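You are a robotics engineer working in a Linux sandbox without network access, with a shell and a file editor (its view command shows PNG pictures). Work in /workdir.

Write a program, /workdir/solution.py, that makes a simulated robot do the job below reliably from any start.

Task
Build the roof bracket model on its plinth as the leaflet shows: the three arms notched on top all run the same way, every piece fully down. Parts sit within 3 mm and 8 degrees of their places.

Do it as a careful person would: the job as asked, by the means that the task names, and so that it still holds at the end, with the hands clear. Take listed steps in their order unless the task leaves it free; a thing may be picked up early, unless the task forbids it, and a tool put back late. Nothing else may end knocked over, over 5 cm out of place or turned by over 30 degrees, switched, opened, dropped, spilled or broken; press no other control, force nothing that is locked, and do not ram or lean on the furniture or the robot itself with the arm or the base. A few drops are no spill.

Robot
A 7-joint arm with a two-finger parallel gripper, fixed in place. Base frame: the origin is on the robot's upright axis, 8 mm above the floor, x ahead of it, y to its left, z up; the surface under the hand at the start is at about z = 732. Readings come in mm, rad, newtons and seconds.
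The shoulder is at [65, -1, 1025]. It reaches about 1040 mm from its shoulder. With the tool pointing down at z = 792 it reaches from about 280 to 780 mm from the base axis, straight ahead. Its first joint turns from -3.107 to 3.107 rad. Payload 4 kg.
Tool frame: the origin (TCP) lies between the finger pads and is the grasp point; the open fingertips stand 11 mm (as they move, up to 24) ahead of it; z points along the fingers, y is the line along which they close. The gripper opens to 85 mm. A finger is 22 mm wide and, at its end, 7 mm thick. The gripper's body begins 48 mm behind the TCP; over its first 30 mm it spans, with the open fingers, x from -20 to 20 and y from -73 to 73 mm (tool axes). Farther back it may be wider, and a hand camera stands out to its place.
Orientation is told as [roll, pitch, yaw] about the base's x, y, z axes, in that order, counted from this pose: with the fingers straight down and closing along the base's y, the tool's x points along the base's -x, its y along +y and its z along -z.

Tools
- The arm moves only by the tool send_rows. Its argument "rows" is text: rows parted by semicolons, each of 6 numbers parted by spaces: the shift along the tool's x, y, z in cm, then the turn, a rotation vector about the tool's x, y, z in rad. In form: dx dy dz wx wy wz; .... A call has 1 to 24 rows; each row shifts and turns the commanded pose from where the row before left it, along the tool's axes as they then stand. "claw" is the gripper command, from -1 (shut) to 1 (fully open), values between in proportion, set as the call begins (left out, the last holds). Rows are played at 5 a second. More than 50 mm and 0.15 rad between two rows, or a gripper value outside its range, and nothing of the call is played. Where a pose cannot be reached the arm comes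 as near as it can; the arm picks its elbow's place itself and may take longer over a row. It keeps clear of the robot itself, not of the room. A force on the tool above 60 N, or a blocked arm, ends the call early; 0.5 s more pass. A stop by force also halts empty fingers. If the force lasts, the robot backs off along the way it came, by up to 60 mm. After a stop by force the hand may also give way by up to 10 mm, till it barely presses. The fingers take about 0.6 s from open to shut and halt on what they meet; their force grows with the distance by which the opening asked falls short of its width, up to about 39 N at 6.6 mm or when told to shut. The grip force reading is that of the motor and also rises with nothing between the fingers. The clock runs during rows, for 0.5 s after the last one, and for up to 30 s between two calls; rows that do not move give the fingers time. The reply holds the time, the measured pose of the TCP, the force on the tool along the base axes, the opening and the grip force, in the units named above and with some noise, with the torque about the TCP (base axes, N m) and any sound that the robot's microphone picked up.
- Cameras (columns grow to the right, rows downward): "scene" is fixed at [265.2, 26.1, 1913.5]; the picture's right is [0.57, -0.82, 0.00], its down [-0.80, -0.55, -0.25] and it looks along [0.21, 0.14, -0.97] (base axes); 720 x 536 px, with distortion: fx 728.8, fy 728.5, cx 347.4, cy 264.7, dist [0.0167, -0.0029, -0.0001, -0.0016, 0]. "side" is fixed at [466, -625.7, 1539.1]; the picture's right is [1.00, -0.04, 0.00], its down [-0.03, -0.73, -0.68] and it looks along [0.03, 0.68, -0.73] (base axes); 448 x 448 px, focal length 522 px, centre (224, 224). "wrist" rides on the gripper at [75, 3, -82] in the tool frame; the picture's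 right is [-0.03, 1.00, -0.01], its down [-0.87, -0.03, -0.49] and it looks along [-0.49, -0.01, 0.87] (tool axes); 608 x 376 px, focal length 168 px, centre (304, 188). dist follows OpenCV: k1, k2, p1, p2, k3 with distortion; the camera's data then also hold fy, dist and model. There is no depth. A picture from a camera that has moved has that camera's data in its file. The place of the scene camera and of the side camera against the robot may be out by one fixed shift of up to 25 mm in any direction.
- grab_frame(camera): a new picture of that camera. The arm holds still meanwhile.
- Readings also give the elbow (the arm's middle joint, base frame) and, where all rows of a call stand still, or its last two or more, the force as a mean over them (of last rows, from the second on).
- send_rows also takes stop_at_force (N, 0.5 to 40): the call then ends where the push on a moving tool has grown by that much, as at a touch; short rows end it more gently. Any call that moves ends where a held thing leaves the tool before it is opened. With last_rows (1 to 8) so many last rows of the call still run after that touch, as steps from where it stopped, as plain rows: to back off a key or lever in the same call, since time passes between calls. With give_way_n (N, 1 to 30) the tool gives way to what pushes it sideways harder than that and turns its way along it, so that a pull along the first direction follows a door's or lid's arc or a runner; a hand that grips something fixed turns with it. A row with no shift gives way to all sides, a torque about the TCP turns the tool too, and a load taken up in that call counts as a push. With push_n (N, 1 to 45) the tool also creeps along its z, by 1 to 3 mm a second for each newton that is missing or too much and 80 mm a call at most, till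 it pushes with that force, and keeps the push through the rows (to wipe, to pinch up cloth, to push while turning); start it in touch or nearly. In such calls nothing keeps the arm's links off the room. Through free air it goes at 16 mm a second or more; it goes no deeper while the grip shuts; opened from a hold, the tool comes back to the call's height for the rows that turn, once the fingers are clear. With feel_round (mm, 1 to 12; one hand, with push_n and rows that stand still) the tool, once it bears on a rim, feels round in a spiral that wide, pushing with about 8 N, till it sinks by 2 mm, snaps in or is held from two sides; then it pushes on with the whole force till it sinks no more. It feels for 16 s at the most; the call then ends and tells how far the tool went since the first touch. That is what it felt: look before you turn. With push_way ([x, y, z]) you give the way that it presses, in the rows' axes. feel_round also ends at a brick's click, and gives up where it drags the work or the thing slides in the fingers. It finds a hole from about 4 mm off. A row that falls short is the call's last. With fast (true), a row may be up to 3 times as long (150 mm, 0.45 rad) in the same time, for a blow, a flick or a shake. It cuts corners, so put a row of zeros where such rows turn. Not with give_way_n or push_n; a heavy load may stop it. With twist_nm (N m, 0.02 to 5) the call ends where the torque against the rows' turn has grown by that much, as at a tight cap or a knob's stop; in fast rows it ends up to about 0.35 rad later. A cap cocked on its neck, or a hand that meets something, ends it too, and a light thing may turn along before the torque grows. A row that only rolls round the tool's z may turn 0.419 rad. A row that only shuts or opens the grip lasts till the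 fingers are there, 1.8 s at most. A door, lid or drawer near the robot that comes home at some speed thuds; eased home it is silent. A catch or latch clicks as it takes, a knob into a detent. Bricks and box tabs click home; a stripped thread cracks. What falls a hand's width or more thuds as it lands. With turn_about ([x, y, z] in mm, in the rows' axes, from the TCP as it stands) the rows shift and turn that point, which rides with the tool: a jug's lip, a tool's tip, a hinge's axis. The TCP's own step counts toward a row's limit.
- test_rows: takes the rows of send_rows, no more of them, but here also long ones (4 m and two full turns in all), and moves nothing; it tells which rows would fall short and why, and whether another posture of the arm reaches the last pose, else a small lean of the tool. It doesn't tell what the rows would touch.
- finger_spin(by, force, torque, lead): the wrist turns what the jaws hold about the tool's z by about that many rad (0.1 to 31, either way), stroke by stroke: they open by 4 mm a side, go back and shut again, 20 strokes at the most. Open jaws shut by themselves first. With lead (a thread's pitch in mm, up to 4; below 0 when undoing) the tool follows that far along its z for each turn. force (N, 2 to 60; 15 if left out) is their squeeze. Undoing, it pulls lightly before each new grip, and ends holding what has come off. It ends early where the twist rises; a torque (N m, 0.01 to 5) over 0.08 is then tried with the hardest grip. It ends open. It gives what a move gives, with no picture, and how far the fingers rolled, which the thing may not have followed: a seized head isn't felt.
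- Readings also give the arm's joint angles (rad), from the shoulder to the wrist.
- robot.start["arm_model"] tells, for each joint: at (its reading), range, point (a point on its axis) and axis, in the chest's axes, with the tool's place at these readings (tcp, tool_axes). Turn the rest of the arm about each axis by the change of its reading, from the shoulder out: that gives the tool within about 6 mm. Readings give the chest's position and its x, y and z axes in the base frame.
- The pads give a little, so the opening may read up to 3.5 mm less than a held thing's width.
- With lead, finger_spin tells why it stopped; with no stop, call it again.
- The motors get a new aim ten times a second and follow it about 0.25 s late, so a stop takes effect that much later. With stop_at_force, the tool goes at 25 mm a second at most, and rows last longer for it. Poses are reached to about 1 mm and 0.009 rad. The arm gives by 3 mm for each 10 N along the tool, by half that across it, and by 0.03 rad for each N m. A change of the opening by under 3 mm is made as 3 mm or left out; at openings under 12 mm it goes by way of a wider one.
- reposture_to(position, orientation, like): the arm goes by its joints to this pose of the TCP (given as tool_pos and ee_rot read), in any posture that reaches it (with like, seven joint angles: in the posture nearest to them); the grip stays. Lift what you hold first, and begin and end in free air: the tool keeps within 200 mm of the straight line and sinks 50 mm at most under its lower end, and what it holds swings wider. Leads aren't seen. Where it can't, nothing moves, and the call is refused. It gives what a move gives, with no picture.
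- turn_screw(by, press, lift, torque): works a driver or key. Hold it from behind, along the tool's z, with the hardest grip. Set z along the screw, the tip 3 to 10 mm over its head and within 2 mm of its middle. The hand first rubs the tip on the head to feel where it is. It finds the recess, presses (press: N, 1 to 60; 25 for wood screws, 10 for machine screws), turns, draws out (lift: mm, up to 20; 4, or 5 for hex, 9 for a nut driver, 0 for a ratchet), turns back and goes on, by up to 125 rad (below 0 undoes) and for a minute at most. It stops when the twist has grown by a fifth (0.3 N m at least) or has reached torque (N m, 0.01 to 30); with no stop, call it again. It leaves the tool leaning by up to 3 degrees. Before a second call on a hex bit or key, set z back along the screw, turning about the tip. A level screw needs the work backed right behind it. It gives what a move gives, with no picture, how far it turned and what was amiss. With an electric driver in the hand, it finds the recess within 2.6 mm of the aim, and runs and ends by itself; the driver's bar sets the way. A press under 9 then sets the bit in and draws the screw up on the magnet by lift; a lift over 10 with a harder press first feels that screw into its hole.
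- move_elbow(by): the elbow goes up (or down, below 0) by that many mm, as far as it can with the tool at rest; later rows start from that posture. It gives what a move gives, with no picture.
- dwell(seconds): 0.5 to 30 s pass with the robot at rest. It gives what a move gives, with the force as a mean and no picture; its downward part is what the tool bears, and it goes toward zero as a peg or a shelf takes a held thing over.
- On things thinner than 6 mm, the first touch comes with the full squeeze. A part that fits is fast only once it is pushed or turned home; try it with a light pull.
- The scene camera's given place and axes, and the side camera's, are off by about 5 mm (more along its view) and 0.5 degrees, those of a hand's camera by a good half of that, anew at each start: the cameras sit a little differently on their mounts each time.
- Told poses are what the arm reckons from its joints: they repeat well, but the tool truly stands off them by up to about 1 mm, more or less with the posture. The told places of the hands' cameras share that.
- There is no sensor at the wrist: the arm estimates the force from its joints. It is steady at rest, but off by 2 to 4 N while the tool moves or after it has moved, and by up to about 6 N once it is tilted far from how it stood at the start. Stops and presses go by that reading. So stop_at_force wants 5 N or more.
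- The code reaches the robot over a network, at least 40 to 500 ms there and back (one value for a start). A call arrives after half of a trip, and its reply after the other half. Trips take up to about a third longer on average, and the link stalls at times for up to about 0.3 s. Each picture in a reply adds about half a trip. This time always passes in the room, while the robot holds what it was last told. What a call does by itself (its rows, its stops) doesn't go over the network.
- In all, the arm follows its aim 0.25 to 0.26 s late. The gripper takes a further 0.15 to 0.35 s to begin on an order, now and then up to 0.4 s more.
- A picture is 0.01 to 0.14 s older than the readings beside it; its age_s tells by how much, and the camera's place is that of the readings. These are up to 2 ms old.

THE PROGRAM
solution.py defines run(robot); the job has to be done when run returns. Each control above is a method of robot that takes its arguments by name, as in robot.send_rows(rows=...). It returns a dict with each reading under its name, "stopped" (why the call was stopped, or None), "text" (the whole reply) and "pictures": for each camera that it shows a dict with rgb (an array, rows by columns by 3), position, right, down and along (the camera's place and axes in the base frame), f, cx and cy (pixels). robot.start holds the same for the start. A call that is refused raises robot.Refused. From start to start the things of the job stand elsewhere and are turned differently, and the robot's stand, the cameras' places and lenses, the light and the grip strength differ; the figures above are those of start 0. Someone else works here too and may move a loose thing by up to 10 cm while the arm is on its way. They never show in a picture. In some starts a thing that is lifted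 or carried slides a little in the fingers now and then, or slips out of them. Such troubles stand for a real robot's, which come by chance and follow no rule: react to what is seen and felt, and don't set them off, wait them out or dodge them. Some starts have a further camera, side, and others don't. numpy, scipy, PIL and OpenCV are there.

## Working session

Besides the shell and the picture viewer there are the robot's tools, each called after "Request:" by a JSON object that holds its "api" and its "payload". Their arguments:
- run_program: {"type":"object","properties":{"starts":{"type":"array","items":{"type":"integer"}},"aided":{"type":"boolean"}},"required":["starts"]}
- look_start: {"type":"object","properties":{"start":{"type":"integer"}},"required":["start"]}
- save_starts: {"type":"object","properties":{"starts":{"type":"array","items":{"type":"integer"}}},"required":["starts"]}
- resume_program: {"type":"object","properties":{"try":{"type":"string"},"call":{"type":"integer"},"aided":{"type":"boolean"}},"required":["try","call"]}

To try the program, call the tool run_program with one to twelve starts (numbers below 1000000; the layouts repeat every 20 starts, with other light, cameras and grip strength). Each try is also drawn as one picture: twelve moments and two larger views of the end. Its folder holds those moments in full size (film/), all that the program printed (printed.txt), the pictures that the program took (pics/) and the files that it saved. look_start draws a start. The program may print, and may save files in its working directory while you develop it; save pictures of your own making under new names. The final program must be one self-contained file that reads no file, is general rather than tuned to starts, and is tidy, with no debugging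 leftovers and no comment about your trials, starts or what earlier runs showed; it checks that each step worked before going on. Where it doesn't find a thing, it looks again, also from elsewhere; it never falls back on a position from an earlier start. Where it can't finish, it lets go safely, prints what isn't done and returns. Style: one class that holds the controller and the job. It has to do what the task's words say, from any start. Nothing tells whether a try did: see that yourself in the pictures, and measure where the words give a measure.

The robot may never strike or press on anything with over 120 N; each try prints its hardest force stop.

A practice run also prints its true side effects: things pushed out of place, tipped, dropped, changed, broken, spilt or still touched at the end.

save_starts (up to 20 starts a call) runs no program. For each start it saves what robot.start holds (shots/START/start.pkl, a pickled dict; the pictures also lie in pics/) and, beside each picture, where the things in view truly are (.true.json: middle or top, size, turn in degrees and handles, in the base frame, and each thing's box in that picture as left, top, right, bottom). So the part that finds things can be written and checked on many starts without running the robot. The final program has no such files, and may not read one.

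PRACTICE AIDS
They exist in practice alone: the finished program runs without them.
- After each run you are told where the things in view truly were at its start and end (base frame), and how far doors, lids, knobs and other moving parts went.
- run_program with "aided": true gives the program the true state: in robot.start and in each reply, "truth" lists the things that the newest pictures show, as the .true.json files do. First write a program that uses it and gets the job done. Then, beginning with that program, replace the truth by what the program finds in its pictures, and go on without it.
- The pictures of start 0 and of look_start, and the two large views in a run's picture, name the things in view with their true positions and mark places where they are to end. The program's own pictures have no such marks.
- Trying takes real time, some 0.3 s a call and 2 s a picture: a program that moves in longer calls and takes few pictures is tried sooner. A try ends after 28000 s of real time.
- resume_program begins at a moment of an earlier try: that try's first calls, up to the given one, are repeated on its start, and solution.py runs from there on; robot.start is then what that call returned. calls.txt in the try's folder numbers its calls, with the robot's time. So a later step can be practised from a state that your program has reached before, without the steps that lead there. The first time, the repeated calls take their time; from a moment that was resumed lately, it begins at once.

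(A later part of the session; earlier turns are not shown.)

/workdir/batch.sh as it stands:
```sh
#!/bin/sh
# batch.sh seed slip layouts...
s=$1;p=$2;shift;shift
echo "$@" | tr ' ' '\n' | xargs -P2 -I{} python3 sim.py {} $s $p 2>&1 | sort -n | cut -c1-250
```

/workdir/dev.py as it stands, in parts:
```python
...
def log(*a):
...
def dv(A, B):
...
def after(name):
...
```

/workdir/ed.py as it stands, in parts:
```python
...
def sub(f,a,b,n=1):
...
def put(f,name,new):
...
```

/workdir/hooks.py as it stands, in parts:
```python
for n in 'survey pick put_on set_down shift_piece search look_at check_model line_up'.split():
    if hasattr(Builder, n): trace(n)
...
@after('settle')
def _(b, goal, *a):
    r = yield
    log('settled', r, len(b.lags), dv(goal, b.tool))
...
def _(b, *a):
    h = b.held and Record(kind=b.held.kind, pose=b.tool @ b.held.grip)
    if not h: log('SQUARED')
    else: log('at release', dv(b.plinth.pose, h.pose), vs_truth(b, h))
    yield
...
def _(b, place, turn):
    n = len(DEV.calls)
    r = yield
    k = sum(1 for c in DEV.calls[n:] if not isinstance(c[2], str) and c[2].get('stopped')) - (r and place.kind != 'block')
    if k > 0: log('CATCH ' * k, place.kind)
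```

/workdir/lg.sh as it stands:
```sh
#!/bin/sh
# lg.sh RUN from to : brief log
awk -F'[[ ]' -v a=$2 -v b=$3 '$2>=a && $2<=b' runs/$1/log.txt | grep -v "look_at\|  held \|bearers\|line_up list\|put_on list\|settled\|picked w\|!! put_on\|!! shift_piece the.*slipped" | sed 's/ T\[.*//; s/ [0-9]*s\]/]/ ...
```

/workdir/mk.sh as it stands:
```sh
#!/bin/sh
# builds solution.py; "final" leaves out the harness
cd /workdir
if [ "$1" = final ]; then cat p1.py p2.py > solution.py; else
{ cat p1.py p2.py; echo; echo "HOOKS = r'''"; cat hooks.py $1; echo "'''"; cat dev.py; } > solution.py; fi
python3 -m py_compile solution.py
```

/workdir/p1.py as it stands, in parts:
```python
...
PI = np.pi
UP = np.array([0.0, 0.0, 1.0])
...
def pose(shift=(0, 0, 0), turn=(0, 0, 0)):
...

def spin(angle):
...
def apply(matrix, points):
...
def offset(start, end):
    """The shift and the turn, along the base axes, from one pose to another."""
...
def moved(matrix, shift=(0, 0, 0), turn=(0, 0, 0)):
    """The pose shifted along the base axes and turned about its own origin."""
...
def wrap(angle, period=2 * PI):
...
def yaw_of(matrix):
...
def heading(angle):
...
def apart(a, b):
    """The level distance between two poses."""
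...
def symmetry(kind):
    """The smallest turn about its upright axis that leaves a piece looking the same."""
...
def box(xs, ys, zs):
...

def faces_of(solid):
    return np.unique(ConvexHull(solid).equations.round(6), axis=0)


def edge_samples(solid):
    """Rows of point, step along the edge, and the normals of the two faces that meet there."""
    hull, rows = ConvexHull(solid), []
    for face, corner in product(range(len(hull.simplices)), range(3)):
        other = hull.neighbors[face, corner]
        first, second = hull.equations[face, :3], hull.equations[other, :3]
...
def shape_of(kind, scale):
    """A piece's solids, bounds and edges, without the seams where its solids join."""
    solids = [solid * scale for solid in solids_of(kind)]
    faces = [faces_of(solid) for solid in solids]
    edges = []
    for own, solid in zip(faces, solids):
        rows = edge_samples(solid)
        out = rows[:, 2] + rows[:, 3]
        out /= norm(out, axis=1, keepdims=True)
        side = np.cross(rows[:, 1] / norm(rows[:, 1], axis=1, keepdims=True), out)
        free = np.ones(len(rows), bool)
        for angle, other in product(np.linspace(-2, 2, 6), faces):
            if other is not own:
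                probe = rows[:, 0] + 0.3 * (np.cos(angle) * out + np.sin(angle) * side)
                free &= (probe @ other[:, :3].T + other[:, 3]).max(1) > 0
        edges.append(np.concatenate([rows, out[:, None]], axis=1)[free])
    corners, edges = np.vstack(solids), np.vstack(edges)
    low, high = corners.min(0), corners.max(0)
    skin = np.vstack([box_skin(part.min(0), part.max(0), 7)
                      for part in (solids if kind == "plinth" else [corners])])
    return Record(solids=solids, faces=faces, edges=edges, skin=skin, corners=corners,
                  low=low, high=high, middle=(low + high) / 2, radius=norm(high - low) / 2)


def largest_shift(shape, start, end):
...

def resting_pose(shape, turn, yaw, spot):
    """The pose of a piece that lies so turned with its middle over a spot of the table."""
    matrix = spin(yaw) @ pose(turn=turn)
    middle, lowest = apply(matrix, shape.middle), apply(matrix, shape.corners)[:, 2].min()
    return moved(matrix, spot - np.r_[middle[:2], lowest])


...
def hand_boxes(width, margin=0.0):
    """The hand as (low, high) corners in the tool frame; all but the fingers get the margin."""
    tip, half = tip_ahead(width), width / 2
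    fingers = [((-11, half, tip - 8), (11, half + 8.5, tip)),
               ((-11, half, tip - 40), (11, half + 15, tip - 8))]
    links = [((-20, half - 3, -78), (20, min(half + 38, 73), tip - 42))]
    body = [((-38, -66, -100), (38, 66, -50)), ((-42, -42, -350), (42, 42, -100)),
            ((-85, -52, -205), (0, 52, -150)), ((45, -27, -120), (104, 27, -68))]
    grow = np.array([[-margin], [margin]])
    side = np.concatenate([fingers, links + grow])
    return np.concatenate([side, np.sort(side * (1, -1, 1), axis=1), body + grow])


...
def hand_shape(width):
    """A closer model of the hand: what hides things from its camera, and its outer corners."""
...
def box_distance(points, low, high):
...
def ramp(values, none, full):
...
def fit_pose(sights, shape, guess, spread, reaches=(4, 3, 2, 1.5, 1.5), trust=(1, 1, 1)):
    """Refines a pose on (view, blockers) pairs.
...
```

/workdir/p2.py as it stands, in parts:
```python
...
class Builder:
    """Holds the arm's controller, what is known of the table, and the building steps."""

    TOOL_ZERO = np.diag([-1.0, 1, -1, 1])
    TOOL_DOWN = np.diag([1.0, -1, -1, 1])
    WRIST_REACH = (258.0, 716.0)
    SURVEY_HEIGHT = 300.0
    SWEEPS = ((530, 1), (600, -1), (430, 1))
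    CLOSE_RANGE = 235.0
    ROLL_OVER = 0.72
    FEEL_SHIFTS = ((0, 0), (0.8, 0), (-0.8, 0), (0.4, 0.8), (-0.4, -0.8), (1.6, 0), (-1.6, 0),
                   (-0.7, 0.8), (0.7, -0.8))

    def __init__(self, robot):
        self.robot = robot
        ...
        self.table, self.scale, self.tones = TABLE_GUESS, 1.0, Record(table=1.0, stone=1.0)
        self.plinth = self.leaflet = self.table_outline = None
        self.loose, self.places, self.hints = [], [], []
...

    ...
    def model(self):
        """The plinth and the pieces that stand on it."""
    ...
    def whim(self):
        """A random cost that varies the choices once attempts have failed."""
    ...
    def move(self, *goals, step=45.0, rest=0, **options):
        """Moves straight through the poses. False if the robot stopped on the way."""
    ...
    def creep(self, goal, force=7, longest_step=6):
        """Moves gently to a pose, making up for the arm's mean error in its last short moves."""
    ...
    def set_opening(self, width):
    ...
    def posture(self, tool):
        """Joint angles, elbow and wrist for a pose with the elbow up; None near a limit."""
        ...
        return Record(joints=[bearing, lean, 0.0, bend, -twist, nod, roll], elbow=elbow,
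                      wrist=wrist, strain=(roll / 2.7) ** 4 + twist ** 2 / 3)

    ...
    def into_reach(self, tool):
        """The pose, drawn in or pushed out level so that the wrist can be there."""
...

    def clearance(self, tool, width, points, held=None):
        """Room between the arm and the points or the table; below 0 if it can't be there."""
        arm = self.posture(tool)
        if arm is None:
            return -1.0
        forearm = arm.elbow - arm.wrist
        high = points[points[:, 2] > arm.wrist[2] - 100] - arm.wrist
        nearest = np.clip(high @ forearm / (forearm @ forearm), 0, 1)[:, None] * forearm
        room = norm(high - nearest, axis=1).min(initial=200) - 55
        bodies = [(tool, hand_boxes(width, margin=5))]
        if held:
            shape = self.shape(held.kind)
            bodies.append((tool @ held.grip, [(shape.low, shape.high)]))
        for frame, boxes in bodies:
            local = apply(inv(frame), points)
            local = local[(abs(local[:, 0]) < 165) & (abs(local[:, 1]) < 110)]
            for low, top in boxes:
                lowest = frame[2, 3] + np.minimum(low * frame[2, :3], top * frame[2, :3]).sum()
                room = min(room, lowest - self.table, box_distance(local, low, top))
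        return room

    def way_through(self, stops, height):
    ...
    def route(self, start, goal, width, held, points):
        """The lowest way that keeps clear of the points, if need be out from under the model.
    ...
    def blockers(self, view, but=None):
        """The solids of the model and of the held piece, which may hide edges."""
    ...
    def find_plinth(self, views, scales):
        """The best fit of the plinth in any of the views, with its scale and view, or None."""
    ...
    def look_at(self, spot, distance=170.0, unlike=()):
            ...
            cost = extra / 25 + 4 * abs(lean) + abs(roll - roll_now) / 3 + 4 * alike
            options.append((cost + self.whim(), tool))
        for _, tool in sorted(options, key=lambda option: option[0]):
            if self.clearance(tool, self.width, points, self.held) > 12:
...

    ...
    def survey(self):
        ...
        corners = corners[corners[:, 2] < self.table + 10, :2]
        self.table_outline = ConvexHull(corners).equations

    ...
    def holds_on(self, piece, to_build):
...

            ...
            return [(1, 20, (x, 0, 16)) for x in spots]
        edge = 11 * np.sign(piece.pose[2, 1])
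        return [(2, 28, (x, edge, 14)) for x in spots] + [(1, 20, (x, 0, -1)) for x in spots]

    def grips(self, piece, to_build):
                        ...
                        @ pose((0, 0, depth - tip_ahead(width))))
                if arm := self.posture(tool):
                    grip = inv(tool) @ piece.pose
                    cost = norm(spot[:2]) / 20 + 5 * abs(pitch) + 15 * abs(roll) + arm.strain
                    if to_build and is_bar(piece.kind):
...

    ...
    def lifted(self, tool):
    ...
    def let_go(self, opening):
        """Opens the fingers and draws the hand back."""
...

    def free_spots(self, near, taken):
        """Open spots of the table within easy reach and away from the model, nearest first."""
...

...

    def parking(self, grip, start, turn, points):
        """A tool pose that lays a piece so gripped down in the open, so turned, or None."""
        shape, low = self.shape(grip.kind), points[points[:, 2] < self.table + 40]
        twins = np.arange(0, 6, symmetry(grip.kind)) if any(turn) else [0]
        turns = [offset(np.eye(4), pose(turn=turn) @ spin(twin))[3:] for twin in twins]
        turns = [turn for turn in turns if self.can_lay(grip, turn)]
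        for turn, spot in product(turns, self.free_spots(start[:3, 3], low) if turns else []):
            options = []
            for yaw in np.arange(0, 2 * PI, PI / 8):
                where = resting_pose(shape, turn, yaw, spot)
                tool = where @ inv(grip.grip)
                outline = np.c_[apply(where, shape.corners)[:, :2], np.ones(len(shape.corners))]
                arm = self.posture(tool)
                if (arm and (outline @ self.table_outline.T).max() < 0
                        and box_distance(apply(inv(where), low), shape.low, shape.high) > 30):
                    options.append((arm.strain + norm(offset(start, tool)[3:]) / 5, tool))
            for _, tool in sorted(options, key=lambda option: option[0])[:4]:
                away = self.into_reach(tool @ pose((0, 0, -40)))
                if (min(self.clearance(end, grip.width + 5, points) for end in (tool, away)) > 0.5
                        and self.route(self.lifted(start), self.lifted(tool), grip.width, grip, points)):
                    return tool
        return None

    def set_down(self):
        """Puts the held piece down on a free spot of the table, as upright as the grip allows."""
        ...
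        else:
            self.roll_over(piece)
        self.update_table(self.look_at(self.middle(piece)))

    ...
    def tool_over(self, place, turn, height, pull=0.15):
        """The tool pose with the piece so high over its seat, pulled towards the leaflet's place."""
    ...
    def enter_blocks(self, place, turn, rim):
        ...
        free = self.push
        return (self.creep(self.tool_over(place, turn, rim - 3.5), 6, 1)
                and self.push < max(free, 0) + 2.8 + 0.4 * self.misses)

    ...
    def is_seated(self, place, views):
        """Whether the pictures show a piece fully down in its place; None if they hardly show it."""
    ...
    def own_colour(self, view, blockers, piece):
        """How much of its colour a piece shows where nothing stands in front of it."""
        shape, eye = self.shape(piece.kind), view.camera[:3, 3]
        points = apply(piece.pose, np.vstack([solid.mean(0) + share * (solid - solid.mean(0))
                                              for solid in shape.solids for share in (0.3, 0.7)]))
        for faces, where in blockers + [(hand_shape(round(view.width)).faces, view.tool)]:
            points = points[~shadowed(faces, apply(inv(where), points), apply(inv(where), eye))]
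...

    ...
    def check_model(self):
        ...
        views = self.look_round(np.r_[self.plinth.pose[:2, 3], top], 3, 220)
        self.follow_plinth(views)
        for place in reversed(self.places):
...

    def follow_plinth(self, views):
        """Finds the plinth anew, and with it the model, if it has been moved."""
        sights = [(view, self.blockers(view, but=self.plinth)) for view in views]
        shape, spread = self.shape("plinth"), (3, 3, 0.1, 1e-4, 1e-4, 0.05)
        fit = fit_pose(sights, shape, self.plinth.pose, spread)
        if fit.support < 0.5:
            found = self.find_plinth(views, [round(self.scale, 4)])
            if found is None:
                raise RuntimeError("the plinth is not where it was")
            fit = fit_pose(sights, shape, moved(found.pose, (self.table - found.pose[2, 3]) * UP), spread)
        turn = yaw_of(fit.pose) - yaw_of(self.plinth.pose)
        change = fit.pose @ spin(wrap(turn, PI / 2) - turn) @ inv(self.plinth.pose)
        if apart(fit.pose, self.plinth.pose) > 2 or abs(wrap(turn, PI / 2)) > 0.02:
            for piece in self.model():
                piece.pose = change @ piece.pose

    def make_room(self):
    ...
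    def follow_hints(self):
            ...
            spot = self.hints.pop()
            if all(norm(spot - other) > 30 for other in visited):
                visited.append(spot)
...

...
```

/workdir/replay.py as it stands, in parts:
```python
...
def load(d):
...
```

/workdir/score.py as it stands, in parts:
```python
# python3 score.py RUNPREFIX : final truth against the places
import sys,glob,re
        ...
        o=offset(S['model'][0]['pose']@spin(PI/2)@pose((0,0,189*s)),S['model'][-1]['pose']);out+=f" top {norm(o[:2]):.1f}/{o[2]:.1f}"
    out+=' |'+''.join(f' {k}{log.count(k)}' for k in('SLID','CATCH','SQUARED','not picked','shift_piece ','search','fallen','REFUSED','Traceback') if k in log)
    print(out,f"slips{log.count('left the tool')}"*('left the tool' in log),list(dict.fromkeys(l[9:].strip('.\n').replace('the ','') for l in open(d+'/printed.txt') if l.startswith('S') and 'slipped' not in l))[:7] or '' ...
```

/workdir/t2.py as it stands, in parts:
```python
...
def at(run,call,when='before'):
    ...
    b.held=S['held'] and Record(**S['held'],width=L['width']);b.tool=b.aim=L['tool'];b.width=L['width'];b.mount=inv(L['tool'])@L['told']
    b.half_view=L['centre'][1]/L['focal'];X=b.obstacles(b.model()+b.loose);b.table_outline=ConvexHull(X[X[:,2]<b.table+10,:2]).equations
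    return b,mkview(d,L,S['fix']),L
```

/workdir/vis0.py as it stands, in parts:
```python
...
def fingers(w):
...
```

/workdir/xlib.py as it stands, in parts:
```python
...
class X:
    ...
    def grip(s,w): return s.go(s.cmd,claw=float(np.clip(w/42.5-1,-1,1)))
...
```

View /workdir/v/a.png

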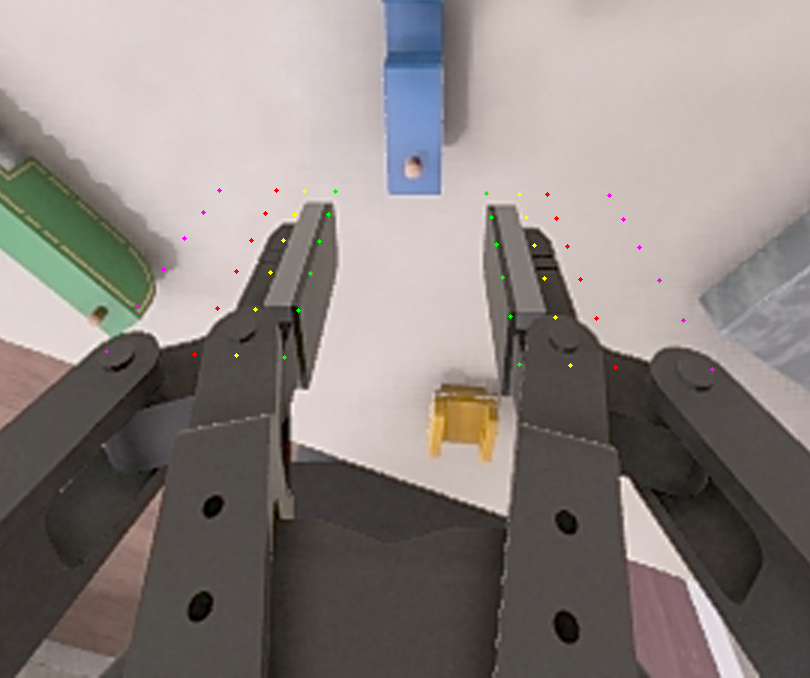

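```bash
cd /workdir && python3 - <<'EOF'
from ed import *
f='p2.py'
sub('p1.py',"(11, half + 15, tip - 8))]","(11, half + 14, tip - 8))]")
put(f,'clearance','''
    def clearance(self, tool, width, points, held=None):
        """Room between the arm and the points or the table; below 0 if it can't be there."""
        arm = self.posture(tool)
        if arm is None:
            return -1.0
        forearm = arm.elbow - arm.wrist
        high = points[points[:, 2] > arm.wrist[2] - 100] - arm.wrist
        nearest = np.clip(high @ forearm / (forearm @ forearm), 0, 1)[:, None] * forearm
        room = norm(high - nearest, axis=1).min(initial=200) - 55
        bodies = [(tool, hand_shape(round(width)), hand_boxes(width, margin=5))]
        if held:
            shape = self.shape(held.kind)
            bodies.append((tool @ held.grip, shape, [(shape.low, shape.high)]))
        for frame, shape, boxes in bodies:
            local = apply(inv(frame), points)
            local = local[(abs(local[:, 0]) < 165) & (abs(local[:, 1]) < 110)]
            room = min(room, lowest(shape, frame) - self.table,
                       *(box_distance(local, low, high) for low, high in boxes))
        return room
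''')
put('p1.py','resting_pose','''
def lowest(shape, where):
    return (shape.corners @ where[2, :3]).min() + where[2, 3]


def resting_pose(shape, turn, yaw, spot):
    """The pose of a piece that lies so turned with its middle over a spot of the table."""
    matrix = spin(yaw) @ pose(turn=turn)
    return moved(matrix, spot - np.r_[apply(matrix, shape.middle)[:2], lowest(shape, matrix)])
''')
put(f,'can_lay','''
    def drop_for(self, grip, turn):
        """How high over the table a piece so turned has to be let go, for the hand's sake."""
        tool = resting_pose(self.shape(grip.kind), turn, 0, np.zeros(3)) @ inv(grip.grip)
        if tool[2, 2] > -0.4:
            return np.inf
        return max(0, 1 - lowest(hand_shape(round(grip.width + 4)), tool))
''')
put(f,'parking','''
    def parking(self, grip, start, turn, points):
        """A tool pose that lays a piece so gripped down in the open, so turned, or None."""
        shape, low = self.shape(grip.kind), points[points[:, 2] < self.table + 40]
        twins = np.arange(0, 6, symmetry(grip.kind)) if any(turn) else [0]
        turns = [offset(np.eye(4), pose(turn=turn) @ spin(twin))[3:] for twin in twins]
        turns = [turn for turn in turns if self.drop_for(grip, turn) < 5]
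        for turn, spot in product(turns, self.free_spots(start[:3, 3], low) if turns else []):
            options, drop = [], self.drop_for(grip, turn)
            for yaw in np.arange(0, 2 * PI, PI / 8):
                where = resting_pose(shape, turn, yaw, spot + drop * UP)
                tool = where @ inv(grip.grip)
                arm = self.posture(tool)
                if (arm and self.beyond_work(apply(where, shape.corners)) < 0
                        and box_distance(apply(inv(where), low), shape.low, shape.high) > 30):
                    options.append((arm.strain + norm(offset(start, tool)[3:]) / 5, tool))
            for _, tool in sorted(options, key=lambda option: option[0])[:4]:
                ends = tool, self.into_reach(tool @ pose((0, 0, -40)))
                if (min(self.clearance(end, grip.width + 4, points) for end in ends) > 0.5
                        and self.route(self.lifted(start), self.lifted(tool), grip.width, grip,
                                       points)):
                    return tool
        return None
''')
put(f,'free_spots','''
    def beyond_work(self, points):
        """How far the points reach beyond the area that the things of the job first took up."""
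        return (np.array(points)[:, :2] @ self.work_area[:, :2].T + self.work_area[:, 2]).max()

    def free_spots(self, near, taken):
        """Open spots of the table within easy reach and away from the model, nearest first."""
        spots = [np.r_[self.shoulder[:2], self.table] + radius * heading(bearing)
                 for radius in range(360, 661, 30) for bearing in np.arange(-PI, PI, 30 / radius)]
        spots = [spot for spot in spots if norm(spot - self.plinth.pose[:3, 3]) > 205
                 and self.beyond_work([spot]) < -25
                 and norm(taken[:, :2] - spot[:2], axis=1).min() > 55]
        return sorted(spots, key=lambda spot: norm(spot - near))
''')
sub(f,"self.table_outline = ConvexHull","self.work_area = ConvexHull")
sub(f,"self.leaflet = self.table_outline = None","self.leaflet = self.work_area = None")
sub(f,"ROLL_OVER = 0.72","ROLL_OVER = 1.02")
sub('t2.py','b.table_outline','b.work_area')
put(f,'roll_over','''
    def roll_over(self):
        """Lets go of an arm that leans on an edge, so that it falls upright behind the fingers."""
        back = -self.tool[:3, 2] * (1, 1, 0)
        width, self.held = self.held.width, None
        self.move(moved(self.aim, 3 * UP), step=1)
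        self.set_opening(width + 3.5)
        self.creep(moved(self.aim, 28 * back + 3 * UP), 15, 2)
        self.let_go(width + 3.5)
''')
sub(f,"self.roll_over(piece)","self.roll_over()")
sub(f,"edge = 11 * np.sign","edge = 9.5 * np.sign")
sub(f,"            if all(norm(spot - other) > 30 for other in visited):","            if self.beyond_work([spot]) < 130 and all(norm(spot - other) > 30 for other in visited):")
sub(f,"wrist=wrist, strain=(roll / 2.7) ** 4 + twist ** 2 / 3)","wrist=wrist, strain=(roll / 2.7) ** 4 + twist ** 2 / 3 + ramp(bend, 2.1, 2.4))")
sub(f,'''            options.append((cost + self.whim(), tool))
''','''            if arm := self.posture(tool):
                options.append((cost + arm.strain + self.whim(), tool))
''')
put(f,'follow_plinth','''
    def follow_plinth(self, views):
        """Finds the plinth anew, and with it the model, if it has been moved."""
        sights = [(view, self.blockers(view, but=self.plinth)) for view in views]
        shape, spread = self.shape("plinth"), (3, 3, 0.1, 1e-4, 1e-4, 0.05)
        fit = fit_pose(sights, shape, self.plinth.pose, spread)
        if fit.support < 0.5 and (found := self.find_plinth(views, [round(self.scale, 4)])):
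            guess = moved(found.pose, (self.table - found.pose[2, 3]) * UP)
            fit = fit_pose(sights, shape, guess, spread)
        turn = yaw_of(fit.pose) - yaw_of(self.plinth.pose)
        now = fit.pose @ spin(wrap(turn, PI / 2) - turn)
        if fit.support >= 0.5 and largest_shift(shape, self.plinth.pose, now) > 3:
            change = now @ inv(self.plinth.pose)
            for piece in self.model():
                piece.pose = change @ piece.pose
''')
EOF
grep -n "table_outline\|can_lay" *.py | grep -v solution; sed -i "s/'survey pick put_on/'square_block survey pick put_on/" hooks.py; cat >> hooks.py <<'EOF'
@after('enter_blocks')
def _(b, place, turn, rim):
    r = yield
    log('entered' if r else 'EARS', place.kind, 'push', b.push, dv(b.tool_over(place, turn, rim - 4.5), b.tool))
EOF
python3 - <<'EOF'
import os;os.chdir('/workdir')
from ed import *
sub('p2.py','rim - 3.5), 6, 1)','rim - 4.5), 6, 1)')
sub('hooks.py',"(r and place.kind != 'block')","(r and place.kind in ('cap', 'column'))")
sub('hooks.py',"    if k > 0: log('CATCH ' * k, place.kind)","    if k > 0: log('CATCH ' * k, place.kind)\n    log('home', r, place.kind, 'push', b.push)")
sub('hooks.py',"    if not h: log('SQUARED')\n    else: log(","    if h: log(")
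sub('score.py',"'SQUARED'","'EARS','square_block'")
EOF
./mk.sh; time ./batch.sh 0 0 0 3; python3 score.py s00_start0;python3 score.py s00_start3
```

```text
0 0 built 8 calls 265
3 0 built 8 calls 265
s00_start0 t342 c265 n8 BAD | Traceback1  
s00_start3 t348 c265 n8 BAD | Traceback1  
real	0m41.455s
user	1m17.367s
sys	0m0.865s
```

```bash
cd /workdir && tail -8 runs/s00_start0/log.txt
```

```text
  File "runs/s00_start0/solution.py", line 1509, in enter_blocks
    if not self.settle(self.tool_over(place, turn, rim + 1.5), lever=80):
           ~~~~~~~~~~~^^^^^^^^^^^^^^^^^^^^^^^^^^^^^^^^^^^^^^^^^^^^^^^^^^
  File "runs/s00_start0/solution.py", line 1898, in g
    gen = h(s, *a, **k); next(gen)
TypeError: _() got an unexpected keyword argument 'lever'

[265 342s] END cpu 34.99 looks 77
```

```bash
cd /workdir && sed -i 's/def _(b, goal, \*a):/def _(b, goal, *a, **k):/' hooks.py && ./mk.sh; time ./batch.sh 0 0 0 3; python3 score.py s00_start0;python3 score.py s00_start3; ./batch.sh 1 0.2 1 2;  python3 score.py s01_start1;python3 score.py s01_start2; wc -l p1.py p2.py
```

```text
0 0 built 16 calls 532
3 0 built 16 calls 466
s00_start0 t707 c532 n16 OK  xy 0.1(block) z -0.2 yaw 1.3(block) tilt 0 top 0.0/-0.0 | SLID1 shift_piece 2  ["upper long can't be lined up as it is held"]
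s00_start3 t625 c466 n16 OK  xy 0.2(block) z -0.1 yaw 0.9(block) tilt 0 top 0.1/-0.0 |  
1 1 built 16 calls 684 slip  long 1.6@46 slip block 1.1@381 slip block 3.1@452 slip block 1.1@490 slip block 1.6@513
2 1 built 16 calls 763 slip short 0.0P@101 slip block 0.0@286 slip  beam 0.0@547 slip  beam 3.1@581 slip  beam 3.1@677
s01_start1 t982 c684 n16 OK  xy 0.3(block) z -0.2 yaw 1.2(block) tilt 0 top 0.2/-0.1 | not picked1 shift_piece 11 search4 slips5 
s01_start2 t1145 c763 n16 OK  xy 0.2(upper long) z -0.1 yaw 1.4(block) tilt 0 top 0.1/-0.0 | square_block1 not picked8 shift_piece 11 search9 fallen14 slips5 
  502 p1.py
 1281 p2.py
 1783 total
real	1m10.022s
user	2m11.058s
sys	0m0.946s
```

```bash
cd /workdir && grep -B4 -A6 "SLID" runs/s00_start0/log.txt | cut -c1-150
```

```text
[283 365s]  held [-0.03 0.01 -0.02 | 0.00 -0.05 -0.01] T[upper long  [-0.1, -0.0, -0.0] y-0.0 t0]
[283 365s] picked w 19.0 exp 19.02 grip [-0.03 0.01 -0.07 | 0.00 -0.05 -0.01] q3 0
[283 365s] put_on list1
[283 365s]  line_up list1
[285 370s]   SLID [3.28 -0.00 0.34 | -0.00 0.06 0.01] T[upper long  [1.4, -3.0, 0.2] y0.0 t0]
[285 370s]   !! line_up the upper long can't be lined up as it is held
[285 370s]  !! put_on the upper long can't be lined up as it is held
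[285 370s] check_model
[285 370s]  look_at [481.  167.  889.4] 220 list0
[287 372s]  look_at [481.  167.  889.4] 220 list1
[289 375s]  look_at [481.  167.  889.4] 220 list2
```

Request:
{"api": "run_program", "payload": {"starts": [3,8,10,12,13,14], "aided": true}}

```text
start 3: the program ran to its end; ended at 2647 s after 1126 calls; force stops 0; side effects: none; picture: runs/021_start3/film.png
truly, at the start (base frame, mm): stone plinth middle [541.0, 26.0, 772.0], turned -165.0 degrees; model column middle [526.0, 170.0, 784.0], turned 37.0 degrees; large cap block middle [691.0, 15.0, 766.0], turned -131.0 degrees; lower short arm middle [681.0, 197.0, 768.0], turned -85.0 degrees; upper short arm middle [661.0, -133.0, 768.0], turned 168.0 degrees; small bearing block middle [344.0, 329.0, 761.0], turned -125.0 degrees; small bearing block middle [325.0, 463.0, 761.0], turned 1.0 degrees; small bearing block middle [586.0, 198.0, 761.0], turned 36.0 degrees; small bearing block middle [421.0, 231.0, 761.0], turned -39.0 degrees; lower long arm middle [545.0, 376.0, 768.0], turned -97.0 degrees; upper long arm middle [637.0, -414.0, 768.0], turned -59.0 degrees; small bearing block middle [581.0, -167.0, 761.0], turned -114.0 degrees; small bearing block middle [662.0, -238.0, 761.0], turned -98.0 degrees; small bearing block middle [540.0, -238.0, 761.0], turned 153.0 degrees; small bearing block middle [400.0, -239.0, 761.0], turned -11.0 degrees; lower roof beam middle [367.0, 0.0, 764.0], turned 101.0 degrees
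truly, at the end (base frame, mm): 
Setback: the lower short does not sit in its place.
Setback: the upper short does not sit in its place.
Setback: the hand was stopped on its way.
Setback: the lower short does not sit in its place.
Setback: the column slipped out of the fingers.
Setback: the hand can't get at the column.
Setback: the hand can't get at the column.
Setback: the hand can't get at the column.
Setback: the hand can't get at the column.
Setback: the hand can't get at the column.
Setback: the hand can't get at the column.
Not built: column, cap, lower short, upper short, block, block, block, block, lower long, upper long, block, block, block, block, lower beam, upper beam.

start 8: the program ran to its end; ended at 377 s after 230 calls; force stops 0; side effects: none; picture: runs/021_start8/film.png
truly, at the start (base frame, mm): stone plinth middle [382.0, 365.0, 760.0], turned -68.0 degrees; model column middle [315.0, 188.0, 771.0], turned -177.0 degrees; large cap block middle [385.0, 213.0, 756.0], turned 26.0 degrees; lower short arm middle [508.0, 461.0, 757.0], turned -78.0 degrees; upper short arm middle [634.0, 78.0, 757.0], turned 139.0 degrees; small bearing block middle [172.0, 502.0, 751.0], turned 165.0 degrees; small bearing block middle [476.0, 575.0, 751.0], turned 105.0 degrees; small bearing block middle [99.0, 645.0, 751.0], turned 165.0 degrees; small bearing block middle [356.0, 600.0, 751.0], turned 118.0 degrees; lower long arm middle [417.0, 36.0, 757.0], turned -46.0 degrees; upper long arm middle [137.0, 722.0, 757.0], turned -79.0 degrees; small bearing block middle [518.0, -4.0, 751.0], turned -82.0 degrees; small bearing block middle [612.0, 325.0, 751.0], turned -168.0 degrees; small bearing block middle [517.0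, 242.0, 751.0], turned -44.0 degrees; small bearing block middle [467.0, 279.0, 751.0], turned -95.0 degrees; lower roof beam middle [800.0, 163.0, 754.0], turned 91.0 degrees
truly, at the end (base frame, mm): stone plinth middle [382.0, 365.0, 760.0], turned -68.0 degrees; model column middle [381.0, 365.0, 801.0], turned -158.0 degrees; large cap block middle [381.0, 365.0, 838.0], turned 22.0 degrees; lower short arm middle [382.0, 366.0, 858.0], turned -157.0 degrees; upper short arm middle [634.0, 78.0, 757.0], turned 139.0 degrees; small bearing block middle [172.0, 502.0, 751.0], turned 165.0 degrees; small bearing block middle [476.0, 575.0, 751.0], turned 105.0 degrees; small bearing block middle [99.0, 645.0, 751.0], turned 165.0 degrees; small bearing block middle [356.0, 600.0, 751.0], turned 118.0 degrees; lower long arm middle [417.0, 36.0, 757.0], turned -46.0 degrees; upper long arm middle [137.0, 722.0, 757.0], turned -79.0 degrees; small bearing block middle [518.0, -4.0, 751.0], turned -82.0 degrees; small bearing block middle [612.0, 325.0, 751.0], turned -168.0 degrees; small bearing block middle [517.0, 242.0, 751.0], turned -44.0 degrees; small bearing block middle [467.0, 279.0, 751.0], turned -95.0 degrees; lower roof beam middle [800.0, 163.0, 754.0], turned 91.0 degrees
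Setback: the lower short does not sit in its place.
Setback: the hand can't get at the lower short.
Setback: the hand can't get at the lower short.
Setback: the hand can't get at the lower short.
Setback: the hand can't get at the lower short.
Setback: the hand can't get at the lower short.
Setback: the hand can't get at the lower short.
Setback: the hand can't get at the lower short.
Setback: the hand can't get at the lower short.
Setback: the hand can't get at the lower short.
Setback: the hand can't get at the lower short.
Setback: the hand can't get at the lower short.
Setback: the hand can't get at the lower short.
Setback: the hand can't get at the lower short.
Setback: the hand can't get at the lower short.
Not built: lower short, upper short, block, block, block, block, lower long, upper long, block, block, block, block, lower beam, upper beam.

start 10: the program ran to its end; ended at 407 s after 243 calls; force stops 0; side effects: none; picture: runs/021_start10/film.png
truly, at the start (base frame, mm): stone plinth middle [364.0, 399.0, 758.0], turned -129.0 degrees; model column middle [345.0, 201.0, 770.0], turned -53.0 degrees; large cap block middle [633.0, 308.0, 753.0], turned 26.0 degrees; lower short arm middle [576.0, 163.0, 754.0], turned 98.0 degrees; upper short arm middle [708.0, 364.0, 754.0], turned 122.0 degrees; small bearing block middle [209.0, 293.0, 748.0], turned -3.0 degrees; small bearing block middle [367.0, 657.0, 748.0], turned 51.0 degrees; small bearing block middle [137.0, 574.0, 748.0], turned 144.0 degrees; small bearing block middle [351.0, 588.0, 748.0], turned -179.0 degrees; lower long arm middle [7.0, 535.0, 754.0], turned 58.0 degrees; upper long arm middle [87.0, 448.0, 754.0], turned -114.0 degrees; small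 bearing block middle [820.0, 71.0, 748.0], turned 152.0 degrees; small bearing block middle [770.0, 88.0, 748.0], turned 77.0 degrees; small bearing block middle [696.0, 150.0, 748.0], turned 32.0 degrees; small bearing block middle [477.0, 39.0, 748.0], turned -148.0 degrees; lower roof beam middle [230.0, 446.0, 751.0], turned 52.0 degrees
truly, at the end (base frame, mm): stone plinth middle [364.0, 399.0, 758.0], turned -129.0 degrees; model column middle [365.0, 399.0, 804.0], turned -39.0 degrees; large cap block middle [365.0, 399.0, 844.0], turned 51.0 degrees; lower short arm middle [365.0, 399.0, 866.0], turned 51.0 degrees; upper short arm middle [708.0, 364.0, 754.0], turned 122.0 degrees; small bearing block middle [209.0, 293.0, 748.0], turned -3.0 degrees; small bearing block middle [367.0, 657.0, 748.0], turned 51.0 degrees; small bearing block middle [137.0, 574.0, 748.0], turned 144.0 degrees; small bearing block middle [351.0, 588.0, 748.0], turned -179.0 degrees; lower long arm middle [7.0, 535.0, 754.0], turned 58.0 degrees; upper long arm middle [87.0, 448.0, 754.0], turned -114.0 degrees; small bearing block middle [820.0, 71.0, 748.0], turned 152.0 degrees; small bearing block middle [770.0, 88.0, 748.0], turned 77.0 degrees; small bearing block middle [696.0, 150.0, 748.0], turned 32.0 degrees; small bearing block middle [477.0, 39.0, 748.0], turned -148.0 degrees; lower roof beam middle [230.0, 446.0, 751.0], turned 52.0 degrees
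Setback: the lower short does not sit in its place.
Setback: the hand can't get at the upper short.
Setback: the hand can't get at the upper short.
Setback: the hand can't get at the upper short.
Setback: the hand can't get at the upper short.
Setback: the hand can't get at the upper short.
Setback: the hand can't get at the upper short.
Setback: the hand can't get at the upper short.
Setback: the hand can't get at the upper short.
Setback: the hand can't get at the upper short.
Setback: the hand can't get at the upper short.
Setback: the hand can't get at the upper short.
Setback: the hand can't get at the upper short.
Setback: the hand can't get at the upper short.
Setback: the hand can't get at the upper short.
Not built: lower short, upper short, block, block, block, block, lower long, upper long, block, block, block, block, lower beam, upper beam.

start 12: the program ran to its end; ended at 511 s after 257 calls; force stops 0; side effects: none; picture: runs/021_start12/film.png
truly, at the start (base frame, mm): stone plinth middle [545.0, 251.0, 769.0], turned 149.0 degrees; model column middle [348.0, 265.0, 782.0], turned 88.0 degrees; large cap block middle [457.0, -260.0, 764.0], turned -83.0 degrees; lower short arm middle [263.0, 639.0, 766.0], turned -143.0 degrees; upper short arm middle [554.0, 74.0, 766.0], turned 42.0 degrees; small bearing block middle [214.0, 524.0, 759.0], turned -153.0 degrees; small bearing block middle [380.0, 699.0, 759.0], turned -22.0 degrees; small bearing block middle [393.0, 560.0, 759.0], turned 93.0 degrees; small bearing block middle [608.0, 403.0, 759.0], turned -46.0 degrees; lower long arm middle [707.0, -282.0, 766.0], turned -110.0 degrees; upper long arm middle [375.0, 72.0, 766.0], turned -44.0 degrees; small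 bearing block middle [630.0, -84.0, 759.0], turned -180.0 degrees; small bearing block middle [352.0, -54.0, 759.0], turned 37.0 degrees; small bearing block middle [282.0, -54.0, 759.0], turned -76.0 degrees; small bearing block middle [351.0, -352.0, 759.0], turned 163.0 degrees; lower roof beam middle [323.0, 372.0, 762.0], turned 177.0 degrees
truly, at the end (base frame, mm): stone plinth middle [545.0, 251.0, 769.0], turned 149.0 degrees; model column middle [545.0, 251.0, 816.0], turned 149.0 degrees; large cap block middle [546.0, 251.0, 858.0], turned -31.0 degrees; lower short arm middle [545.0, 251.0, 881.0], turned -121.0 degrees; upper short arm middle [554.0, 74.0, 766.0], turned 42.0 degrees; small bearing block middle [214.0, 524.0, 759.0], turned -153.0 degrees; small bearing block middle [380.0, 699.0, 759.0], turned -22.0 degrees; small bearing block middle [393.0, 560.0, 759.0], turned 93.0 degrees; small bearing block middle [608.0, 403.0, 759.0], turned -46.0 degrees; lower long arm middle [707.0, -282.0, 766.0], turned -110.0 degrees; upper long arm middle [375.0, 72.0, 766.0], turned -44.0 degrees; small bearing block middle [630.0, -84.0, 759.0], turned -180.0 degrees; small bearing block middle [352.0, -54.0, 759.0], turned 37.0 degrees; small bearing block middle [282.0, -54.0, 759.0], turned -76.0 degrees; small bearing block middle [351.0, -352.0, 759.0], turned 163.0 degrees; lower roof beam middle [323.0, 372.0, 762.0], turned 177.0 degrees
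Setback: the lower short does not sit in its place.
Setback: the hand can't get at the lower short.
Setback: the hand can't get at the lower short.
Setback: the hand can't get at the lower short.
Setback: the hand can't get at the lower short.
Setback: the hand can't get at the lower short.
Setback: the hand can't get at the lower short.
Setback: the hand can't get at the lower short.
Setback: the hand can't get at the lower short.
Setback: the hand can't get at the lower short.
Setback: the hand can't get at the lower short.
Setback: the hand can't get at the lower short.
Setback: the hand can't get at the lower short.
Not built: lower short, upper short, block, block, block, block, lower long, upper long, block, block, block, block, lower beam, upper beam.

start 13: the program ran to its end; ended at 550 s after 251 calls; force stops 0; side effects: none; picture: runs/021_start13/film.png
truly, at the start (base frame, mm): stone plinth middle [593.0, 23.0, 766.0], turned 173.0 degrees; model column middle [679.0, 224.0, 778.0], turned 170.0 degrees; large cap block middle [593.0, 400.0, 761.0], turned 146.0 degrees; lower short arm middle [564.0, -277.0, 763.0], turned 81.0 degrees; upper short arm middle [409.0, 105.0, 763.0], turned 89.0 degrees; small bearing block middle [582.0, 310.0, 756.0], turned 98.0 degrees; small bearing block middle [746.0, 265.0, 756.0], turned -120.0 degrees; small bearing block middle [699.0, 434.0, 756.0], turned -174.0 degrees; small bearing block middle [433.0, -64.0, 756.0], turned -24.0 degrees; lower long arm middle [591.0, -109.0, 763.0], turned 174.0 degrees; upper long arm middle [519.0, 184.0, 763.0], turned -6.0 degrees; small bearing block middle [615.0, -380.0, 756.0], turned 61.0 degrees; small bearing block middle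 [655.0, -247.0, 756.0], turned 76.0 degrees; small bearing block middle [715.0, -403.0, 756.0], turned -53.0 degrees; small bearing block middle [758.0, -158.0, 756.0], turned 25.0 degrees; lower roof beam middle [388.0, 498.0, 759.0], turned 73.0 degrees
truly, at the end (base frame, mm): stone plinth middle [593.0, 23.0, 766.0], turned 173.0 degrees; model column middle [593.0, 23.0, 811.0], turned 173.0 degrees; large cap block middle [593.0, 23.0, 850.0], turned 83.0 degrees; lower short arm middle [594.0, 23.0, 872.0], turned -97.0 degrees; upper short arm middle [409.0, 105.0, 763.0], turned 89.0 degrees; small bearing block middle [582.0, 310.0, 756.0], turned 98.0 degrees; small bearing block middle [746.0, 265.0, 756.0], turned -120.0 degrees; small bearing block middle [699.0, 434.0, 756.0], turned -174.0 degrees; small bearing block middle [433.0, -64.0, 756.0], turned -24.0 degrees; lower long arm middle [591.0, -109.0, 763.0], turned 174.0 degrees; upper long arm middle [519.0, 184.0, 763.0], turned -6.0 degrees; small bearing block middle [615.0, -380.0, 756.0], turned 61.0 degrees; small bearing block middle [655.0, -247.0, 756.0], turned 76.0 degrees; small bearing block middle [715.0, -403.0, 756.0], turned -53.0 degrees; small bearing block middle [758.0, -158.0, 756.0], turned 25.0 degrees; lower roof beam middle [388.0, 498.0, 759.0], turned 73.0 degrees
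Setback: the lower short does not sit in its place.
Setback: the hand can't get at the upper short.
Setback: the hand can't get at the upper short.
Setback: the hand can't get at the upper short.
Setback: the hand can't get at the upper short.
Setback: the hand can't get at the upper short.
Setback: the hand can't get at the upper short.
Not built: lower short, upper short, block, block, block, block, lower long, upper long, block, block, block, block, lower beam, upper beam.

start 14: the program ran to its end; ended at 458 s after 263 calls; force stops 0; side effects: none; picture: runs/021_start14/film.png
truly, at the start (base frame, mm): stone plinth middle [548.0, 208.0, 765.0], turned 129.0 degrees; model column middle [272.0, 297.0, 776.0], turned 157.0 degrees; large cap block middle [869.0, 95.0, 760.0], turned -25.0 degrees; lower short arm middle [188.0, 461.0, 761.0], turned 110.0 degrees; upper short arm middle [352.0, 342.0, 761.0], turned 97.0 degrees; small bearing block middle [506.0, 657.0, 755.0], turned -114.0 degrees; small bearing block middle [340.0, 484.0, 755.0], turned -156.0 degrees; small bearing block middle [157.0, 640.0, 755.0], turned 44.0 degrees; small bearing block middle [365.0, 536.0, 755.0], turned 152.0 degrees; lower long arm middle [286.0, 668.0, 761.0], turned 156.0 degrees; upper long arm middle [498.0, 465.0, 761.0], turned 106.0 degrees; small bearing block middle [395.0, 19.0, 755.0], turned -19.0 degrees; small bearing block middle [799.0, -56.0, 755.0], turned 74.0 degrees; small bearing block middle [371.0, 95.0, 755.0], turned -71.0 degrees; small bearing block middle [629.0, -111.0, 755.0], turned -137.0 degrees; lower roof beam middle [547.0, 74.0, 758.0], turned 20.0 degrees
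truly, at the end (base frame, mm): stone plinth middle [548.0, 208.0, 765.0], turned 129.0 degrees; model column middle [548.0, 207.0, 808.0], turned 129.0 degrees; large cap block middle [548.0, 208.0, 846.0], turned 39.0 degrees; lower short arm middle [548.0, 208.0, 868.0], turned 39.0 degrees; upper short arm middle [352.0, 342.0, 761.0], turned 97.0 degrees; small bearing block middle [506.0, 657.0, 755.0], turned -114.0 degrees; small bearing block middle [340.0, 484.0, 755.0], turned -156.0 degrees; small bearing block middle [157.0, 640.0, 755.0], turned 44.0 degrees; small bearing block middle [365.0, 536.0, 755.0], turned 152.0 degrees; lower long arm middle [286.0, 668.0, 761.0], turned 156.0 degrees; upper long arm middle [498.0, 465.0, 761.0], turned 106.0 degrees; small bearing block middle [395.0, 19.0, 755.0], turned -19.0 degrees; small bearing block middle [799.0, -56.0, 755.0], turned 74.0 degrees; small bearing block middle [371.0, 95.0, 755.0], turned -71.0 degrees; small bearing block middle [629.0, -111.0, 755.0], turned -137.0 degrees; lower roof beam middle [547.0, 74.0, 758.0], turned 20.0 degrees
Setback: the cap slipped out of the fingers.
Setback: the lower short does not sit in its place.
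Setback: the hand can't get at the lower short.
Setback: the hand can't get at the lower short.
Setback: the hand can't get at the lower short.
Setback: the hand can't get at the lower short.
Setback: the hand can't get at the lower short.
Setback: the hand can't get at the lower short.
Setback: the hand can't get at the lower short.
Setback: the hand can't get at the lower short.
Setback: the hand can't get at the lower short.
Setback: the hand can't get at the lower short.
Setback: the hand can't get at the lower short.
Setback: the hand can't get at the lower short.
Setback: the hand can't get at the lower short.
Setback: the hand can't get at the lower short.
Not built: lower short, upper short, block, block, block, block, lower long, upper long, block, block, block, block, lower beam, upper beam.
```

```bash
cd /workdir; ./lg.sh 021_start8 100 175 130 14; cat > t11.py <<'EOF'
# is_seated over recorded inspections
from t2 import *
import glob
R={}
for run in sorted(sum([glob.glob(f'runs/{p}*') for p in sys.argv[1:]],[])):
    run=run[5:];d,rec=load(run)
    for L in rec['looks']:
        if L['who'][-1]!='inspect':continue
        b,v,L=at(run,L['call']);pl=min((p for p in b.places if p.piece and p.step==max(q.step for q in b.places if q.piece)),key=lambda p:apart(p.piece.pose,v.tool))
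        c=b.own_colour(v,b.blockers(v,but=pl.piece),pl.piece);ok=b.is_seated(pl,[v]);R.setdefault(pl.kind,[]).append((c,ok,run,L['call']))
for k,r in R.items():print(k,len(r),'colour',np.percentile([x[0] for x in r],[0,10,50]).round(2),[(x[2][1:3]+x[2][9:],x[3],x[1],round(float(x[0]),2)) for x in r if not x[1]][:8])
EOF
python3 t11.py 021 020_start5 020_start9
```

```text
[114]  home True lower short push 2.5
[114]  at release [-0.00 0.69 100.99 | -0.00 -0.21 0.15]
[122] check_model
[128] search
[134]  fallen lower short [381.05, 365.63, 857.97] ('lower short(381.6,366.0,841.4 y-157.4 t0.2)', np.float64(0.86), 'T[lower shor
[134]  fallen upper short [381.05, 365.63, 857.97] ('upper short(381.3,365.8,867.8 y-157.4 t179.9)', np.float64(0.64), 'T[lower sh
[134] shift_piece lower short(381.6,366.0,841.4 y-157.4 t0.2)
[134]  !! shift_piece the hand can't get at the lower short
[134] check_model
[143] shift_piece lower short(381.6,366.0,841.4 y-157.4 t0.2)
[143]  !! shift_piece the hand can't get at the lower short
[143] check_model
[151] shift_piece lower short(381.6,366.0,841.4 y-157.4 t0.2)
[151]  !! shift_piece the hand can't get at the lower short
column 9 colour [0.59 0.6  0.68] []
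cap 9 colour [0.99 0.99 1.  ] []
lower short 10 colour [0.33 0.33 0.35] [('205', 140, False, 0.34), ('209', 123, False, 0.39), ('2110', 132, False, 0.33), ('2112', 130, False, 0.35), ('2113', 123, False, 0.35), ('2114', 155, False, 0.35), ('213', 118, False, 0.34), ('213', 293, False, 0.35)]
upper short 3 colour [0.34 0.34 0.34] [('205', 167, False, 0.34), ('209', 150, False, 0.37), ('213', 324, False, 0.34)]
block 17 colour [0.99 1.   1.  ] [('209', 176, False, 1.0), ('209', 240, False, 1.0), ('209', 364, False, 1.0), ('209', 442, False, 1.0)]
lower long 2 colour [0.4 0.4 0.4] [('205', 309, False, 0.4), ('209', 309, False, 0.4)]
upper long 2 colour [0.37 0.37 0.39] [('205', 337, False, 0.37)]
lower beam 2 colour [1. 1. 1.] []
upper beam 2 colour [1. 1. 1.] []
```

```bash
cd /workdir && python3 - <<'EOF'
from ed import *
sub('p1.py','''    return Record(solids=solids, faces=faces, edges=edges, skin=skin, corners=corners,
''','''    grid = box(*(np.arange(a + 2, b, 3) for a, b in zip(low, high)))
    core = grid[np.min([outside(own, grid) for own in faces], axis=0) < -1]
    return Record(solids=solids, faces=faces, edges=edges, skin=skin, core=core, corners=corners,
''')
sub('p1.py',"free &= (probe @ other[:, :3].T + other[:, 3]).max(1) > 0","free &= outside(other, probe) > 0")
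put('p1.py','faces_of','''
def faces_of(solid):
    return np.unique(ConvexHull(solid).equations.round(6), axis=0)


def outside(faces, points):
    """How far each point lies outside a convex solid; below 0 within it."""
    return (points @ faces[:, :3].T + faces[:, 3]).max(1)
''')
sub('p2.py','''        shape, eye = self.shape(piece.kind), view.camera[:3, 3]
        points = apply(piece.pose, np.vstack([solid.mean(0) + share * (solid - solid.mean(0))
                                              for solid in shape.solids for share in (0.3, 0.7)]))
''','''        points, eye = apply(piece.pose, self.shape(piece.kind).core), view.camera[:3, 3]
''')
EOF
python3 t11.py 021 020 016; ./lg.sh 021_start3 118 1126 120 200 | grep -v "home True\|at release\|inspected\|check_model\|search$" | head -50
```

```text
column 18 colour [0.67 0.69 0.79] []
cap 18 colour [0.86 0.97 1.  ] []
lower short 19 colour [0.95 0.95 0.96] []
upper short 12 colour [0.96 0.96 0.96] []
block 90 colour [0.14 0.96 1.  ] [('162', 619, False, 1.0), ('206', 178, False, 0.14), ('206', 215, False, 0.29), ('206', 412, False, 0.36), ('209', 176, False, 0.99), ('209', 240, False, 1.0), ('209', 364, False, 1.0), ('209', 442, False, 1.0)]
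lower long 11 colour [0.4  0.97 0.98] []
upper long 11 colour [0.98 0.98 0.98] []
lower beam 11 colour [1. 1. 1.] []
upper beam 8 colour [1. 1. 1.] []
[134]  fallen lower short [542.02, 25.39, 882.82] None
[134]  fallen upper short [542.02, 25.39, 882.82] None
[140]  fallen lower short [681.27, 197.26, 769.59] None
[140]  fallen upper short [681.27, 197.26, 769.59] None
[145]   SOUND heard: thud
[149]  fallen lower short [604.75, 13.63, 769.59] None
[149]  fallen upper short [604.75, 13.63, 769.59] None
[155]  fallen lower short [451.94, -26.64, 769.59] None
[155]  fallen upper short [451.94, -26.64, 769.59] None
[163] shift_piece lower short(565.8,122.6,760.2 y-157.3 t90.0)
[163]  pick lower short(565.8,122.6,760.2 y-157.3 t90.0) lower short(531.7,132.0,792.6 y22.7 t162.8)
[174]  not picked
[174] shift_piece lower short(566.2,122.1,760.1 y-156.2 t90.0)
[174]  pick lower short(566.2,122.1,760.1 y-156.2 t90.0) lower short(593.3,150.4,787.8 y23.8 t154.3)
[185]  set_down
[189]   STOP stopped in row 13: the force on the tool changed by as much as was ask [271.3, 309.9, 782.2] [-1.3, 0.3, 0.
[197] shift_piece lower short(298.1,279.2,760.2 y-22.6 t90.0)
[197]  pick lower short(298.1,279.2,760.2 y-22.6 t90.0) lower short(266.7,276.1,786.2 y157.4 t180.0)
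[208]  set_down
[212]   STOP stopped in row 13: the force on the tool changed by as much as was ask [494.9, -360.1, 781.5] [-0.2, -0.7, 
[222] shift_piece lower short(487.5,-327.5,760.1 y133.6 t90.0)
[222]  pick lower short(487.5,-327.5,760.1 y133.6 t90.0) lower short(479.2,-297.1,786.1 y-46.4 t180.0)
[233]  set_down
[236]   STOP stopped in row 13: the force on the tool changed by as much as was ask [456.1, -320.2, 781.2] [0.5, -1.2, 0
[244] shift_piece lower short(484.1,-330.4,760.1 y135.0 t90.0)
[244]  pick lower short(484.1,-330.4,760.1 y135.0 t90.0) lower short(514.3,-339.5,786.1 y-45.0 t180.0)
[255]  set_down
[266] pick lower short(484.3,-331.6,749.5 y136.1 t0.0) lower short(464.3,-312.3,790.6 y-43.9 t180.0)
[297] pick upper short(661.2,-132.5,749.7 y168.3 t0.0) upper short(634.0,-126.8,790.7 y-11.7 t180.0)
[340]  fallen column [542.04, 25.2, 817.51] None
[340]  fallen cap [542.04, 25.2, 817.51] None
[340]  fallen lower short [542.04, 25.2, 817.51] None
[340]  fallen upper short [542.04, 25.2, 817.51] None
[346]  fallen column [542.2, 26.21, 860.06] None
[346]  fallen cap [542.2, 26.21, 860.06] None
[346]  fallen lower short [542.2, 26.21, 860.06] ('lower short(541.3,26.5,864.4 y103.9 t0.6)', np.float64(0.64), 'T[uppe
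[346]  fallen upper short [542.2, 26.21, 860.06] ('upper short(541.3,26.5,864.3 y-76.1 t0.6)', np.float64(0.82), 'T[uppe
[352]  fallen column [661.24, -132.8, 769.59] None
[352]  fallen cap [661.24, -132.8, 769.59] None
[352]  fallen lower short [661.24, -132.8, 769.59] None
[352]  fallen upper short [661.24, -132.8, 769.59] None
[361]  fallen column [553.63, 7.03, 769.59] None
[361]  fallen cap [553.63, 7.03, 769.59] None
[361]  fallen lower short [553.63, 7.03, 769.59] None
[361]  fallen upper short [553.63, 7.03, 769.59] None
[372]  fallen column [513.02, 16.16, 769.59] None
[372]  fallen cap [513.02, 16.16, 769.59] None
[372]  fallen lower short [513.02, 16.16, 769.59] None
[372]  fallen upper short [513.02, 16.16, 769.59] None
[372]  fallen block [513.02, 16.16, 769.59] None
```

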